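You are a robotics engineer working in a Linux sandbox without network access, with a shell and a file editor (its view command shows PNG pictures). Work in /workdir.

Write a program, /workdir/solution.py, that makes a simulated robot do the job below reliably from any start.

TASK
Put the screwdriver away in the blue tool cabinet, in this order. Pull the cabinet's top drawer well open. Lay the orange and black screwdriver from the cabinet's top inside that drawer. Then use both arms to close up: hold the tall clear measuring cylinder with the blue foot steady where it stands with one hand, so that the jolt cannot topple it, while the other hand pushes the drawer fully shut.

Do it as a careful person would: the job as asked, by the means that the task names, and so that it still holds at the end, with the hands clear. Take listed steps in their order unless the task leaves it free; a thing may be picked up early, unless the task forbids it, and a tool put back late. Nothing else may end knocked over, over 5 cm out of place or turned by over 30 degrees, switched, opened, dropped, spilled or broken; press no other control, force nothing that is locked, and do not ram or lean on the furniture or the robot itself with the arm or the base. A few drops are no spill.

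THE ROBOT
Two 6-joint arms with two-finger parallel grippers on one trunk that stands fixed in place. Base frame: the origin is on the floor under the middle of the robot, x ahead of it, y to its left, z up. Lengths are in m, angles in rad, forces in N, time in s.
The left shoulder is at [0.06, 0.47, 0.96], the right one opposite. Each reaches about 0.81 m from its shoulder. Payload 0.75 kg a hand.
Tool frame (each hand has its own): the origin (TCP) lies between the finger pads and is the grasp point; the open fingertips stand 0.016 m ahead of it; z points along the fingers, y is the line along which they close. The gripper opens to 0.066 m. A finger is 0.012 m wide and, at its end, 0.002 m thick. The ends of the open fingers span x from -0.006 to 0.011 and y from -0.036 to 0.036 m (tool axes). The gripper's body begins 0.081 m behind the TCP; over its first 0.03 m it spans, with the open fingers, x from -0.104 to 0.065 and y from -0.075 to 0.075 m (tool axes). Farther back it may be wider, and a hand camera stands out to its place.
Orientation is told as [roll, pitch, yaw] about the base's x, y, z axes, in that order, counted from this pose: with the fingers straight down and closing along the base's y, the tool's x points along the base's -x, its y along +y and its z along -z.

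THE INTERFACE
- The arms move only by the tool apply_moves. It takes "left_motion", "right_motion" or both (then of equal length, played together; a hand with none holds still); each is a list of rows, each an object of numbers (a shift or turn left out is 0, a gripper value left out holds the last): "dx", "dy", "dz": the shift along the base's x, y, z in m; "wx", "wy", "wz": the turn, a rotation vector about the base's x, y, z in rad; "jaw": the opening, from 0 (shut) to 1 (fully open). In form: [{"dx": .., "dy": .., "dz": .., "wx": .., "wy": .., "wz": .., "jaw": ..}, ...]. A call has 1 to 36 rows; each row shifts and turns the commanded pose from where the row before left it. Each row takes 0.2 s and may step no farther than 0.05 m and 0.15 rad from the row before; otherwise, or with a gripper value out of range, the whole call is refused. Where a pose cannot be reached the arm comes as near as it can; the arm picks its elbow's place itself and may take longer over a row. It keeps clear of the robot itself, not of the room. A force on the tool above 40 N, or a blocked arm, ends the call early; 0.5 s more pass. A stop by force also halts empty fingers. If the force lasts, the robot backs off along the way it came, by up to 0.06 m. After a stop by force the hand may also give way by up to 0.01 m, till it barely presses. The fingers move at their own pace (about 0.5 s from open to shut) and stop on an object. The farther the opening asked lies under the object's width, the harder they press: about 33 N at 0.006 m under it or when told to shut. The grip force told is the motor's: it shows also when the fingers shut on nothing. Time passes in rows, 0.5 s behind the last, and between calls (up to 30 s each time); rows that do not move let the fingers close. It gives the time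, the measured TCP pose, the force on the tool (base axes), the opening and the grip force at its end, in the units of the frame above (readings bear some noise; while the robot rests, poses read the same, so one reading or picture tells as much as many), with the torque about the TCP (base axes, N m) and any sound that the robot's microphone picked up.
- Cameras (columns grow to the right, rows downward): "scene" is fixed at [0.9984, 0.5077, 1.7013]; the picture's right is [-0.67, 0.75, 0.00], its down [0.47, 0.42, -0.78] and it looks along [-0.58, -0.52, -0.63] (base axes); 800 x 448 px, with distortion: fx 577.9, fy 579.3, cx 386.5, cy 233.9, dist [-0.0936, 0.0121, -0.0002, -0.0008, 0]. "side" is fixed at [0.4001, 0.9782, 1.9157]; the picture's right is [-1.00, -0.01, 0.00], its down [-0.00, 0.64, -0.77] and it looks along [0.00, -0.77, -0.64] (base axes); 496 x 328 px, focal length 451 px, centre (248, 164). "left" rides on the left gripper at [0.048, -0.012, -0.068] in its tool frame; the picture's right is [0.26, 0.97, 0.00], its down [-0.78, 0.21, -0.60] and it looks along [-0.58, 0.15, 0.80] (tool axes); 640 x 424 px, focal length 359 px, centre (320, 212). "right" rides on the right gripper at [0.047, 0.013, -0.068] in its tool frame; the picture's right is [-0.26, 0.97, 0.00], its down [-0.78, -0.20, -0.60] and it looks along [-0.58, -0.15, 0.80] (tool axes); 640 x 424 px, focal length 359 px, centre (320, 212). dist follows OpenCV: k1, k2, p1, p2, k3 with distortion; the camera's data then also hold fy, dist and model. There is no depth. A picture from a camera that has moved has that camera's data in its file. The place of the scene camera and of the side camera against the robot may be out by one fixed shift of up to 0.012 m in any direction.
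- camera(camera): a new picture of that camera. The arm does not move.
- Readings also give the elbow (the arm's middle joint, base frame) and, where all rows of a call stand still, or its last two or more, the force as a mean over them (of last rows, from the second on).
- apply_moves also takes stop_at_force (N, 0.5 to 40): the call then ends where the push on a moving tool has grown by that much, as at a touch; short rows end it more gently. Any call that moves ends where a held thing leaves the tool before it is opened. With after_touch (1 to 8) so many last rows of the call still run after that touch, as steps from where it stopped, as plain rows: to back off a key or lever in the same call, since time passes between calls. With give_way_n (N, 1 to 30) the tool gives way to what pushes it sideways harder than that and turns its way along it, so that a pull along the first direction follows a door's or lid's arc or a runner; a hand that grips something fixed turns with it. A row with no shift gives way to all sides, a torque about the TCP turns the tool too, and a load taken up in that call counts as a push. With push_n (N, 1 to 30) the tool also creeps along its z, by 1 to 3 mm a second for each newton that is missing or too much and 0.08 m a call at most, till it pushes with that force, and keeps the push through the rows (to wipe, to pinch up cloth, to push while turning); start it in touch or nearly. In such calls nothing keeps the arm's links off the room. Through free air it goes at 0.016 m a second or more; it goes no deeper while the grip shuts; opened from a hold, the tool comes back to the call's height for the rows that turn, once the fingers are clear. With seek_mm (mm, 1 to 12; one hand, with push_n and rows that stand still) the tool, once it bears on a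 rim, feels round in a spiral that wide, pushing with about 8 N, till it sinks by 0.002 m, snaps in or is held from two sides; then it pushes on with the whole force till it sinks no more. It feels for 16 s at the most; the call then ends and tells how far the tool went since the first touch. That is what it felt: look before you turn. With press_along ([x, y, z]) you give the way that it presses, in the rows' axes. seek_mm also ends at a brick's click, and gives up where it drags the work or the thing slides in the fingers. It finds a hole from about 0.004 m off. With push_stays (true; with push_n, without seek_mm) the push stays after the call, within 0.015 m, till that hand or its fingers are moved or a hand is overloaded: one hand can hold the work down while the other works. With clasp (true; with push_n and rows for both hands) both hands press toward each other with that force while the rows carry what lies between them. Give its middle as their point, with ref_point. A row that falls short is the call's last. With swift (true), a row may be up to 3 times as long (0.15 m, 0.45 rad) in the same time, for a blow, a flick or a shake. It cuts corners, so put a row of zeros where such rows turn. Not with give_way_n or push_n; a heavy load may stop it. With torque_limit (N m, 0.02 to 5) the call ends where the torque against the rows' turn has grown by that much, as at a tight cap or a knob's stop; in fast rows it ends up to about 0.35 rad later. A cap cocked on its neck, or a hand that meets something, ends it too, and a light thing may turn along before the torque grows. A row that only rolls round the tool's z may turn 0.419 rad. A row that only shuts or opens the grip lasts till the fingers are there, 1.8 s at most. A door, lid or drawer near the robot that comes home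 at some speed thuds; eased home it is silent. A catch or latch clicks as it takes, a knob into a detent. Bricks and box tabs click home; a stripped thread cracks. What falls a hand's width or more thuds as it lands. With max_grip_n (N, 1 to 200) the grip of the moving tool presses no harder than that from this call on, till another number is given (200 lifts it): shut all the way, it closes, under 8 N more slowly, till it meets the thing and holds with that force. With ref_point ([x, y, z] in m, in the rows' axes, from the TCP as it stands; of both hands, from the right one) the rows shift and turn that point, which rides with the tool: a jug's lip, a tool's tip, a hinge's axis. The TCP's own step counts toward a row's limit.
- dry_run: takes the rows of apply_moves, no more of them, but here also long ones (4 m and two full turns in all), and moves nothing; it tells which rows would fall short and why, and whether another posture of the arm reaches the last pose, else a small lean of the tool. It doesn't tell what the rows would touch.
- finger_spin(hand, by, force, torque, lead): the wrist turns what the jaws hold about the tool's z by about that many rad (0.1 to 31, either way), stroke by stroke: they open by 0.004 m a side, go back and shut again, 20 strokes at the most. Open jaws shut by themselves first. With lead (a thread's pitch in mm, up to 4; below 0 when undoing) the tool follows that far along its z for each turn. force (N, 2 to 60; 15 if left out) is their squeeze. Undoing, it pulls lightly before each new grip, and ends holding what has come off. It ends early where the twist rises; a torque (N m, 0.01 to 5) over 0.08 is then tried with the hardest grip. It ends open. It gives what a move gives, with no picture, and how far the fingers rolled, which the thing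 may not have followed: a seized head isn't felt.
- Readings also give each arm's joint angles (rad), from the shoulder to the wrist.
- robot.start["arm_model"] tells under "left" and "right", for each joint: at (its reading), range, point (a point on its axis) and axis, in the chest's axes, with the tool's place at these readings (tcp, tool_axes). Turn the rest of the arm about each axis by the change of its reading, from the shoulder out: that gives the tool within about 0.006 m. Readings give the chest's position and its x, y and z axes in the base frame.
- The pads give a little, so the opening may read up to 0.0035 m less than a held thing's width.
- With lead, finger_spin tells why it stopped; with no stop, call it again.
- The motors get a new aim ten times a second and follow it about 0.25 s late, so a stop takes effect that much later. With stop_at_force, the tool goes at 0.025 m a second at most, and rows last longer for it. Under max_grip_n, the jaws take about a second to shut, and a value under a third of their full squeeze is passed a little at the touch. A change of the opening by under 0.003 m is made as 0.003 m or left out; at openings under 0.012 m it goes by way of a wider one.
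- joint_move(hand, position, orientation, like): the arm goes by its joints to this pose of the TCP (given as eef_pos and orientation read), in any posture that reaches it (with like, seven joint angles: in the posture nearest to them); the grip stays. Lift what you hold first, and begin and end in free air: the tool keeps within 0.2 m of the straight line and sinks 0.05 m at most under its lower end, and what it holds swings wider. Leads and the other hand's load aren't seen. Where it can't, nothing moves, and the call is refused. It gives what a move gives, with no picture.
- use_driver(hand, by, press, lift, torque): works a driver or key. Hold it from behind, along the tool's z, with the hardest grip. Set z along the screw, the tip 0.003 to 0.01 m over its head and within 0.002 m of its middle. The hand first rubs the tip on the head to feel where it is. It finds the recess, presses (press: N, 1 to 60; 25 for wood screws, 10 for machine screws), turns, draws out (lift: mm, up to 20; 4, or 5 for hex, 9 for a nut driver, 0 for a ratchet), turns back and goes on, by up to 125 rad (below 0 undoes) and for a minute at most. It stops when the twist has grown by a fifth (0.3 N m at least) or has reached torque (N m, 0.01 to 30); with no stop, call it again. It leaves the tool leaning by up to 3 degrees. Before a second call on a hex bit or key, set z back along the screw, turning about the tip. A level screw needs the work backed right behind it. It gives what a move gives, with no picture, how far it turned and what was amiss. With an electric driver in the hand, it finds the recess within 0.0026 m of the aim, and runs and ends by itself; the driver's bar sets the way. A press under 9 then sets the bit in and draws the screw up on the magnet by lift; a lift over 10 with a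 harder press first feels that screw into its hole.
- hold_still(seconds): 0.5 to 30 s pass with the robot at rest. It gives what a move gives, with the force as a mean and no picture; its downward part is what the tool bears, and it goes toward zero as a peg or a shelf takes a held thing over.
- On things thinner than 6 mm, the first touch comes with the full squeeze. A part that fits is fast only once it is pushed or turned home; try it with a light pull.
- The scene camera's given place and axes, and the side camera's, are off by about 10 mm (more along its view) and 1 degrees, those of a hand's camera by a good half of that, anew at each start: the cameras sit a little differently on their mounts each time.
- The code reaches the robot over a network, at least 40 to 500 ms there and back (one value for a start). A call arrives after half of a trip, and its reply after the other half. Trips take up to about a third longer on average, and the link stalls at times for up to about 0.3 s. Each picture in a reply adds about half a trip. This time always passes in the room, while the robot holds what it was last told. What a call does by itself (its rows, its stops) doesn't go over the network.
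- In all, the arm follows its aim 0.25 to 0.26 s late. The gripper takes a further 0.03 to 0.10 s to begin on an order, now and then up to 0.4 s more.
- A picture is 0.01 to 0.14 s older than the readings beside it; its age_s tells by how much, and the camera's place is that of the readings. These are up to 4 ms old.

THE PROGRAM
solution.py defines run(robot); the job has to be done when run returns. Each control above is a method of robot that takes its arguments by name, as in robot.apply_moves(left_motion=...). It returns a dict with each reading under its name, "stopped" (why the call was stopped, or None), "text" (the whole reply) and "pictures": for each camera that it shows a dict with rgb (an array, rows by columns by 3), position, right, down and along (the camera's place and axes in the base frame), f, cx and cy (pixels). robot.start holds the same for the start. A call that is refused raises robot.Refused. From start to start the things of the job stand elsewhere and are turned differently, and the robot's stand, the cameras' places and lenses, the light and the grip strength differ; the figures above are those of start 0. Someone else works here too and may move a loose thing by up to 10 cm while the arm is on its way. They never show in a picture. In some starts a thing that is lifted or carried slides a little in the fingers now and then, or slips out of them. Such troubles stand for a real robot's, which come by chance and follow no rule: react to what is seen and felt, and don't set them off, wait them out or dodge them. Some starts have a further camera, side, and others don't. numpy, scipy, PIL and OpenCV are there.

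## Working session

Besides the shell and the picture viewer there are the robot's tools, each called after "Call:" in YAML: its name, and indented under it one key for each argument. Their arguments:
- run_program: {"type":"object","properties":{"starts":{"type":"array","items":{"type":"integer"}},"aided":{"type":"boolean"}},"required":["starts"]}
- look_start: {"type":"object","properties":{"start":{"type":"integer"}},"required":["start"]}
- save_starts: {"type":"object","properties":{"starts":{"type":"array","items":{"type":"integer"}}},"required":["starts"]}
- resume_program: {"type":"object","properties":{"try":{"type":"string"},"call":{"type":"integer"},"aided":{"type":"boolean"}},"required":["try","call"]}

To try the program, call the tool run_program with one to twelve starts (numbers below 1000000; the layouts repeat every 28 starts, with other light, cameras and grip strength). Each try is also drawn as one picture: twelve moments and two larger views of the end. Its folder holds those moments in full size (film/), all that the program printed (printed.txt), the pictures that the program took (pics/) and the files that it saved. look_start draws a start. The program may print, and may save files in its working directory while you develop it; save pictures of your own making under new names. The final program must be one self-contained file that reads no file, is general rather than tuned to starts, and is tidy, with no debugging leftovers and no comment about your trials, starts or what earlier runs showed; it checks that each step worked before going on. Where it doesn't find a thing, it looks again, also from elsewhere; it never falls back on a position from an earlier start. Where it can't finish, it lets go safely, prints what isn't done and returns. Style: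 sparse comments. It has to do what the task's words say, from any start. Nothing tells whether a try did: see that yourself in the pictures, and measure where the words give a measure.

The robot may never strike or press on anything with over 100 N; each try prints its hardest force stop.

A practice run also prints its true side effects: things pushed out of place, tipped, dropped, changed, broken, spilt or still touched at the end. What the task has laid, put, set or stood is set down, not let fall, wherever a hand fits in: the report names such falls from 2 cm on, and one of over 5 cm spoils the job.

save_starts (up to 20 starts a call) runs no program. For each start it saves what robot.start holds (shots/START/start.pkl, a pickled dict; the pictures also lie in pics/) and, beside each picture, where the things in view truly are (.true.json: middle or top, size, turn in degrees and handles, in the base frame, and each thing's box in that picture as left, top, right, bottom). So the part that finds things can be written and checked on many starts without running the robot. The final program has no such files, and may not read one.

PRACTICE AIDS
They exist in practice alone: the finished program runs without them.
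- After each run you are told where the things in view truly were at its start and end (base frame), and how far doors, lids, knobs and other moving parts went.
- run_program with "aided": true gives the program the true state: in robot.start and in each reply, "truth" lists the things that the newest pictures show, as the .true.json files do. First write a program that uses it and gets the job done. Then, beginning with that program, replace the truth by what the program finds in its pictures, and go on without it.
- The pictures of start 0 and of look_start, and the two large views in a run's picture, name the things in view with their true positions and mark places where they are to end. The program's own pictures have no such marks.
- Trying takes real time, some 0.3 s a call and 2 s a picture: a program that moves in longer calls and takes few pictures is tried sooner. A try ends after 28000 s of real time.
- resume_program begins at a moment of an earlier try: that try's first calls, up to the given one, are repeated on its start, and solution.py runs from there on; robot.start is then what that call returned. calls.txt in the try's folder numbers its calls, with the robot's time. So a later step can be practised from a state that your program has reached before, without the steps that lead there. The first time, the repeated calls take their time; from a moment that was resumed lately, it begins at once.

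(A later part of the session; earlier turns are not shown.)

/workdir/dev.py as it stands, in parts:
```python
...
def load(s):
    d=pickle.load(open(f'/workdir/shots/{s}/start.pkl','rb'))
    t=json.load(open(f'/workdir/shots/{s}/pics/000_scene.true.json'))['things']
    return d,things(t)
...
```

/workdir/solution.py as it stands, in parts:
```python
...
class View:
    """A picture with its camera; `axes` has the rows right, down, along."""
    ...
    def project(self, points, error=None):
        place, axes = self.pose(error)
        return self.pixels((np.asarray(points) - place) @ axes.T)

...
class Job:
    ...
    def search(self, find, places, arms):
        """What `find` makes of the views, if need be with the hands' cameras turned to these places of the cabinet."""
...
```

Call:
run_program:
  starts: [1028,1029,1030,1031,1032,1033,1034,1035]

```text
start 1028: the program ran to its end; ended at 211 s after 126 calls; force stops 0; side effects: none; picture: runs/026_start1028/film.png
truly, at the start (base frame, m): top tool cabinet drawer middle [0.708, -0.142, 0.872], slid to 0.0 (shut 0.0, open 0.375); cross screwdriver middle [0.54, -0.294, 0.975], turned -79.0 degrees; 250 ml measuring cylinder middle [0.677, -0.424, 1.09], turned 37.0 degrees
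truly, at the end (base frame, m): top tool cabinet drawer middle [0.708, -0.142, 0.872], slid to -0.0 (shut 0.0, open 0.375); cross screwdriver middle [0.621, -0.266, 0.867], turned 5.0 degrees; 250 ml measuring cylinder middle [0.676, -0.427, 1.09], turned 37.0 degrees
truly, parts that move: top tool cabinet drawer slides from 0 (shut) to 375 (open) mm: 0 at the start, 0 to 307.6 on the way, -0 at the end; second tool cabinet drawer slides from 0 (shut) to 375 (open) mm: 0 at the start, 0 to 0 on the way, 0 at the end; third tool cabinet drawer slides from 0 (shut) to 375 (open) mm: 0 at the start, 0 to 0 on the way, 0 at the end; fourth tool cabinet drawer slides from 0 (shut) to 375 (open) mm: 0 at the start, 0 to 0 on the way, 0 at the end
Done: the screwdriver lies in the shut top drawer, and the cylinder stands.

start 1029: the program ran to its end; ended at 176 s after 130 calls; force stops 0; side effects: none; picture: runs/026_start1029/film.png
truly, at the start (base frame, m): top tool cabinet drawer middle [0.708, -0.142, 0.872], slid to 0.0 (shut 0.0, open 0.375); cross screwdriver middle [0.666, -0.173, 0.975], turned 11.0 degrees; 250 ml measuring cylinder middle [0.597, -0.344, 1.09], turned -71.0 degrees
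truly, at the end (base frame, m): top tool cabinet drawer middle [0.708, -0.142, 0.872], slid to -0.0 (shut 0.0, open 0.375); cross screwdriver middle [0.731, -0.209, 0.867], turned 21.0 degrees; 250 ml measuring cylinder middle [0.596, -0.341, 1.09], turned -71.0 degrees
truly, parts that move: top tool cabinet drawer slides from 0 (shut) to 375 (open) mm: 0 at the start, 0 to 305.8 on the way, -0 at the end; second tool cabinet drawer slides from 0 (shut) to 375 (open) mm: 0 at the start, 0 to 0 on the way, 0 at the end; third tool cabinet drawer slides from 0 (shut) to 375 (open) mm: 0 at the start, 0 to 0 on the way, 0 at the end; fourth tool cabinet drawer slides from 0 (shut) to 375 (open) mm: 0 at the start, 0 to 0 on the way, 0 at the end
Done: the screwdriver lies in the shut top drawer, and the cylinder stands.

start 1030: the program ran to its end; ended at 164 s after 119 calls; force stops 0; side effects: none; picture: runs/026_start1030/film.png
truly, at the start (base frame, m): top tool cabinet drawer middle [0.708, -0.142, 0.872], slid to 0.0 (shut 0.0, open 0.375); cross screwdriver middle [0.606, -0.2, 0.975], turned 93.0 degrees; 250 ml measuring cylinder middle [0.565, -0.37, 1.09], turned 131.0 degrees
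truly, at the end (base frame, m): top tool cabinet drawer middle [0.708, -0.142, 0.872], slid to -0.0 (shut 0.0, open 0.375); cross screwdriver middle [0.617, -0.278, 0.867], turned 85.0 degrees; 250 ml measuring cylinder middle [0.564, -0.372, 1.09], turned 131.0 degrees
truly, parts that move: top tool cabinet drawer slides from 0 (shut) to 375 (open) mm: 0 at the start, 0 to 307.7 on the way, -0 at the end; second tool cabinet drawer slides from 0 (shut) to 375 (open) mm: 0 at the start, 0 to 0 on the way, 0 at the end; third tool cabinet drawer slides from 0 (shut) to 375 (open) mm: 0 at the start, 0 to 0 on the way, 0 at the end; fourth tool cabinet drawer slides from 0 (shut) to 375 (open) mm: 0 at the start, 0 to 0 on the way, 0 at the end
Done: the screwdriver lies in the shut top drawer, and the cylinder stands.

start 1031: the program ran to its end; ended at 166 s after 118 calls; force stops 0; side effects: none; picture: runs/026_start1031/film.png
truly, at the start (base frame, m): top tool cabinet drawer middle [0.708, -0.142, 0.872], slid to 0.0 (shut 0.0, open 0.375); cross screwdriver middle [0.576, -0.248, 0.975], turned -91.0 degrees; 250 ml measuring cylinder middle [0.731, -0.362, 1.09], turned -115.0 degrees
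truly, at the end (base frame, m): top tool cabinet drawer middle [0.708, -0.142, 0.872], slid to -0.0 (shut 0.0, open 0.375); cross screwdriver middle [0.621, -0.276, 0.867], turned -96.0 degrees; 250 ml measuring cylinder middle [0.73, -0.361, 1.09], turned -116.0 degrees
truly, parts that move: top tool cabinet drawer slides from 0 (shut) to 375 (open) mm: 0 at the start, 0 to 307.5 on the way, -0 at the end; second tool cabinet drawer slides from 0 (shut) to 375 (open) mm: 0 at the start, 0 to 0 on the way, 0 at the end; third tool cabinet drawer slides from 0 (shut) to 375 (open) mm: 0 at the start, 0 to 0 on the way, 0 at the end; fourth tool cabinet drawer slides from 0 (shut) to 375 (open) mm: 0 at the start, 0 to 0 on the way, 0 at the end
Done: the screwdriver lies in the shut top drawer, and the cylinder stands.

start 1032: the program ran to its end; ended at 175 s after 115 calls; force stops 0; side effects: none; picture: runs/026_start1032/film.png
truly, at the start (base frame, m): top tool cabinet drawer middle [0.708, -0.072, 0.872], slid to 0.0 (shut 0.0, open 0.375); cross screwdriver middle [0.624, -0.042, 0.975], turned -148.0 degrees; 250 ml measuring cylinder middle [0.613, -0.244, 1.09], turned 90.0 degrees
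truly, at the end (base frame, m): top tool cabinet drawer middle [0.708, -0.072, 0.872], slid to -0.0 (shut 0.0, open 0.375); cross screwdriver middle [0.621, -0.206, 0.867], turned -179.0 degrees; 250 ml measuring cylinder middle [0.613, -0.246, 1.09], turned 89.0 degrees
truly, parts that move: top tool cabinet drawer slides from 0 (shut) to 375 (open) mm: 0 at the start, 0 to 308.2 on the way, -0 at the end; second tool cabinet drawer slides from 0 (shut) to 375 (open) mm: 0 at the start, 0 to 0 on the way, 0 at the end; third tool cabinet drawer slides from 0 (shut) to 375 (open) mm: 0 at the start, 0 to 0 on the way, 0 at the end; fourth tool cabinet drawer slides from 0 (shut) to 375 (open) mm: 0 at the start, 0 to 0 on the way, 0 at the end
Done: the screwdriver lies in the shut top drawer, and the cylinder stands.

start 1033: the program ran to its end; ended at 177 s after 133 calls; force stops 0; side effects: none; picture: runs/026_start1033/film.png
truly, at the start (base frame, m): top tool cabinet drawer middle [0.708, -0.072, 0.872], slid to 0.0 (shut 0.0, open 0.375); cross screwdriver middle [0.553, -0.101, 0.975], turned 45.0 degrees; 250 ml measuring cylinder middle [0.617, -0.184, 1.09], turned 114.0 degrees
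truly, at the end (base frame, m): top tool cabinet drawer middle [0.708, -0.072, 0.872], slid to -0.0 (shut 0.0, open 0.375); cross screwdriver middle [0.66, -0.208, 0.867], turned 55.0 degrees; 250 ml measuring cylinder middle [0.616, -0.185, 1.09], turned 114.0 degrees
truly, parts that move: top tool cabinet drawer slides from 0 (shut) to 375 (open) mm: 0 at the start, 0 to 309.9 on the way, -0 at the end; second tool cabinet drawer slides from 0 (shut) to 375 (open) mm: 0 at the start, 0 to 0 on the way, 0 at the end; third tool cabinet drawer slides from 0 (shut) to 375 (open) mm: 0 at the start, 0 to 0 on the way, 0 at the end; fourth tool cabinet drawer slides from 0 (shut) to 375 (open) mm: 0 at the start, 0 to 0 on the way, 0 at the end
Done: the screwdriver lies in the shut top drawer, and the cylinder stands.

start 1034: the program ran to its end; ended at 198 s after 132 calls; force stops 0; side effects: none; picture: runs/026_start1034/film.png
truly, at the start (base frame, m): top tool cabinet drawer middle [0.743, -0.036, 0.872], slid to 0.0 (shut 0.0, open 0.375); cross screwdriver middle [0.651, -0.092, 0.975], turned 116.0 degrees; 250 ml measuring cylinder middle [0.662, -0.277, 1.09], turned -121.0 degrees
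truly, at the end (base frame, m): top tool cabinet drawer middle [0.743, -0.036, 0.872], slid to -0.0 (shut 0.0, open 0.375); cross screwdriver middle [0.596, -0.224, 0.867], turned 138.0 degrees; 250 ml measuring cylinder middle [0.661, -0.278, 1.09], turned -121.0 degrees
truly, parts that move: top tool cabinet drawer slides from 0 (shut) to 375 (open) mm: 0 at the start, 0 to 307.5 on the way, -0 at the end; second tool cabinet drawer slides from 0 (shut) to 375 (open) mm: 0 at the start, 0 to 0 on the way, 0 at the end; third tool cabinet drawer slides from 0 (shut) to 375 (open) mm: 0 at the start, 0 to 0 on the way, 0 at the end; fourth tool cabinet drawer slides from 0 (shut) to 375 (open) mm: 0 at the start, 0 to 0 on the way, 0 at the end
Done: the screwdriver lies in the shut top drawer, and the cylinder stands.

start 1035: the program ran to its end; ended at 195 s after 124 calls; force stops 0; side effects: none; picture: runs/026_start1035/film.png
truly, at the start (base frame, m): top tool cabinet drawer middle [0.708, -0.142, 0.872], slid to 0.0 (shut 0.0, open 0.375); cross screwdriver middle [0.544, -0.228, 0.975], turned -153.0 degrees; 250 ml measuring cylinder middle [0.665, -0.35, 1.09], turned 32.0 degrees
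truly, at the end (base frame, m): top tool cabinet drawer middle [0.708, -0.142, 0.872], slid to -0.0 (shut 0.0, open 0.375); cross screwdriver middle [0.623, -0.272, 0.867], turned -101.0 degrees; 250 ml measuring cylinder middle [0.665, -0.352, 1.09], turned 32.0 degrees
truly, parts that move: top tool cabinet drawer slides from 0 (shut) to 375 (open) mm: 0 at the start, 0 to 308.1 on the way, -0 at the end; second tool cabinet drawer slides from 0 (shut) to 375 (open) mm: 0 at the start, 0 to 0 on the way, 0 at the end; third tool cabinet drawer slides from 0 (shut) to 375 (open) mm: 0 at the start, 0 to 0 on the way, 0 at the end; fourth tool cabinet drawer slides from 0 (shut) to 375 (open) mm: 0 at the start, 0 to 0 on the way, 0 at the end
Done: the screwdriver lies in the shut top drawer, and the cylinder stands.
```

```bash
cd /workdir && cat > /tmp/t40.py <<'EOF'
import sys,glob,json,re; sys.path.insert(0,'/workdir')
import numpy as np, cv2, dev
from solution import View
tiles=[]
for d in sorted(glob.glob('runs/02[456]_start*')):
    s=int(d.split('start')[1]); _,T=dev.load(s%28); cy=np.array(T['cy']['centre'],float)
    f=sorted(glob.glob(d+'/pics/*_side.png'))[-2]; im=cv2.imread(f); j=json.load(open(f[:-3]+'json'))
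    if not tiles: print(list(j))
    v=View(dict(j,rgb=im[...,::-1])); u=v.project(cy)
    t=cv2.resize(cv2.getRectSubPix(im,(150,150),(float(u[0])+25,float(u[1])+25)),(190,190))
    t=np.clip(255*(t/255.)**0.7,0,255).astype(np.uint8); cv2.putText(t,str(s),(2,14),0,.5,(0,255,255),1); tiles.append(t)
    hands=[re.search(r'(\d+)_(\w)\w+\.png',x).groups() for x in sorted(glob.glob(d+'/pics/*.png')) if re.search('left|right',x.split('/')[-1])][6:]
    n=[int(a) for a,b in hands]
    print(s,len(hands),''.join(b for a,b in hands),np.diff(n).tolist())
cv2.imwrite('/tmp/hold.png',np.vstack([np.hstack(tiles[k:k+7]) for k in range(0,28,7)]))
EOF
python3 /tmp/t40.py; rm -rf __pycache__; md5sum solution.py
```

```text
['position', 'right', 'down', 'along', 'f', 'cx', 'cy', 'age_s']
1008 5 rrrrr [4, 21, 13, 4]
1009 8 rrrrrrrr [4, 4, 7, 4, 21, 13, 4]
1010 8 rrrrrrrr [4, 4, 7, 4, 24, 13, 4]
1011 6 rrrrrr [7, 4, 22, 13, 4]
1012 5 rrrrr [4, 21, 13, 4]
1013 5 rrrrr [4, 21, 13, 4]
1014 5 rrrrr [4, 21, 13, 4]
1015 5 rrrrr [4, 21, 13, 4]
1016 5 rrrrr [4, 22, 13, 4]
1017 5 lllrr [4, 21, 13, 4]
1018 5 rrrrr [4, 24, 13, 4]
1019 8 rrrrrrrr [4, 4, 7, 4, 24, 13, 4]
1020 5 rrrrr [4, 23, 13, 4]
1021 5 rrrrr [4, 22, 13, 4]
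1022 8 rrrrrrrr [4, 4, 7, 4, 21, 13, 4]
1023 8 rrrrrrrr [4, 4, 7, 4, 22, 13, 4]
1024 5 lllrr [4, 22, 13, 4]
1025 5 lllrr [4, 29, 13, 4]
1026 5 rrrrr [4, 21, 13, 4]
1027 5 rrrrr [4, 21, 15, 4]
1028 5 rrrrr [4, 22, 13, 4]
1029 8 rrrrrrrr [4, 4, 7, 4, 21, 13, 4]
1030 5 rrrrr [4, 25, 13, 4]
1031 5 rrrrr [4, 25, 13, 4]
1032 5 rrrrr [4, 22, 13, 4]
1033 8 rrrrrrrr [4, 4, 7, 4, 21, 13, 4]
1034 5 rrrrr [4, 24, 13, 4]
1035 5 rrrrr [4, 22, 13, 4]
da6b5daba332006979ab568e49a87c86  solution.py
```

View /tmp/hold.png

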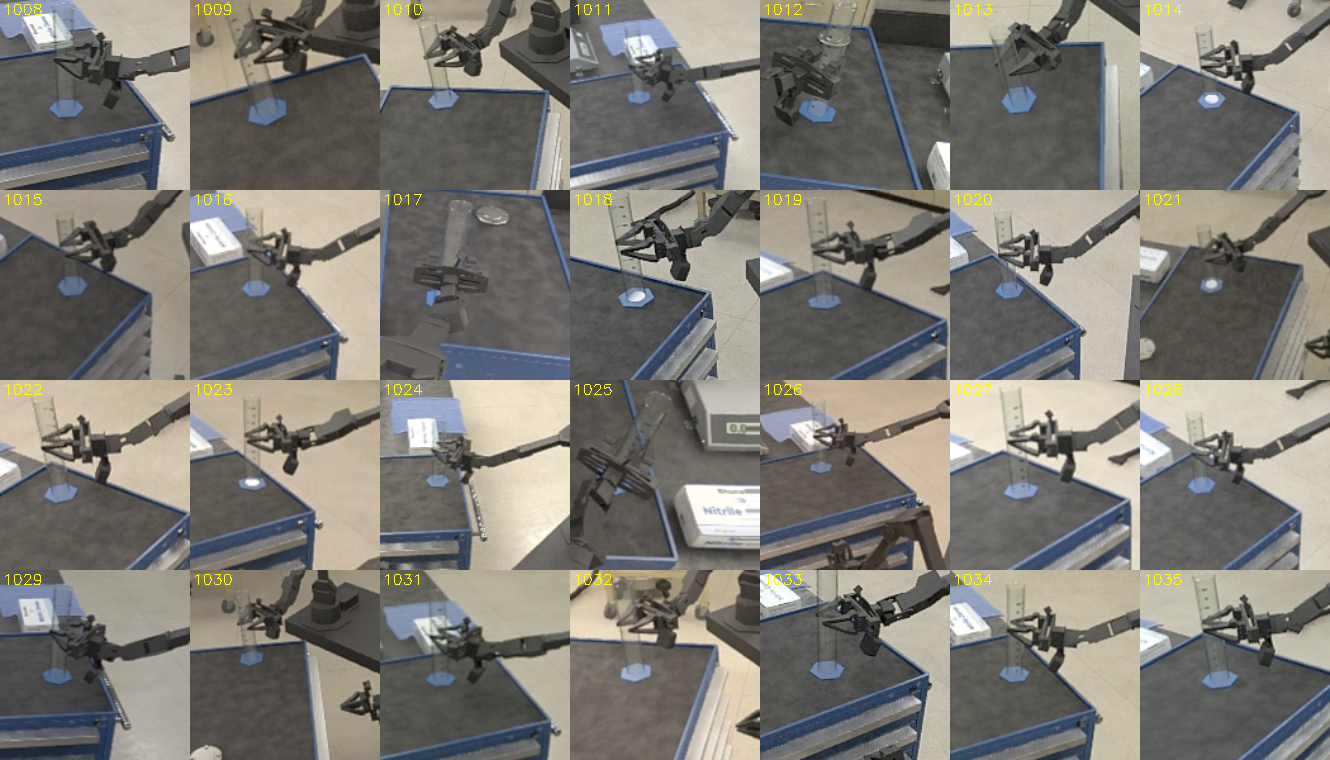

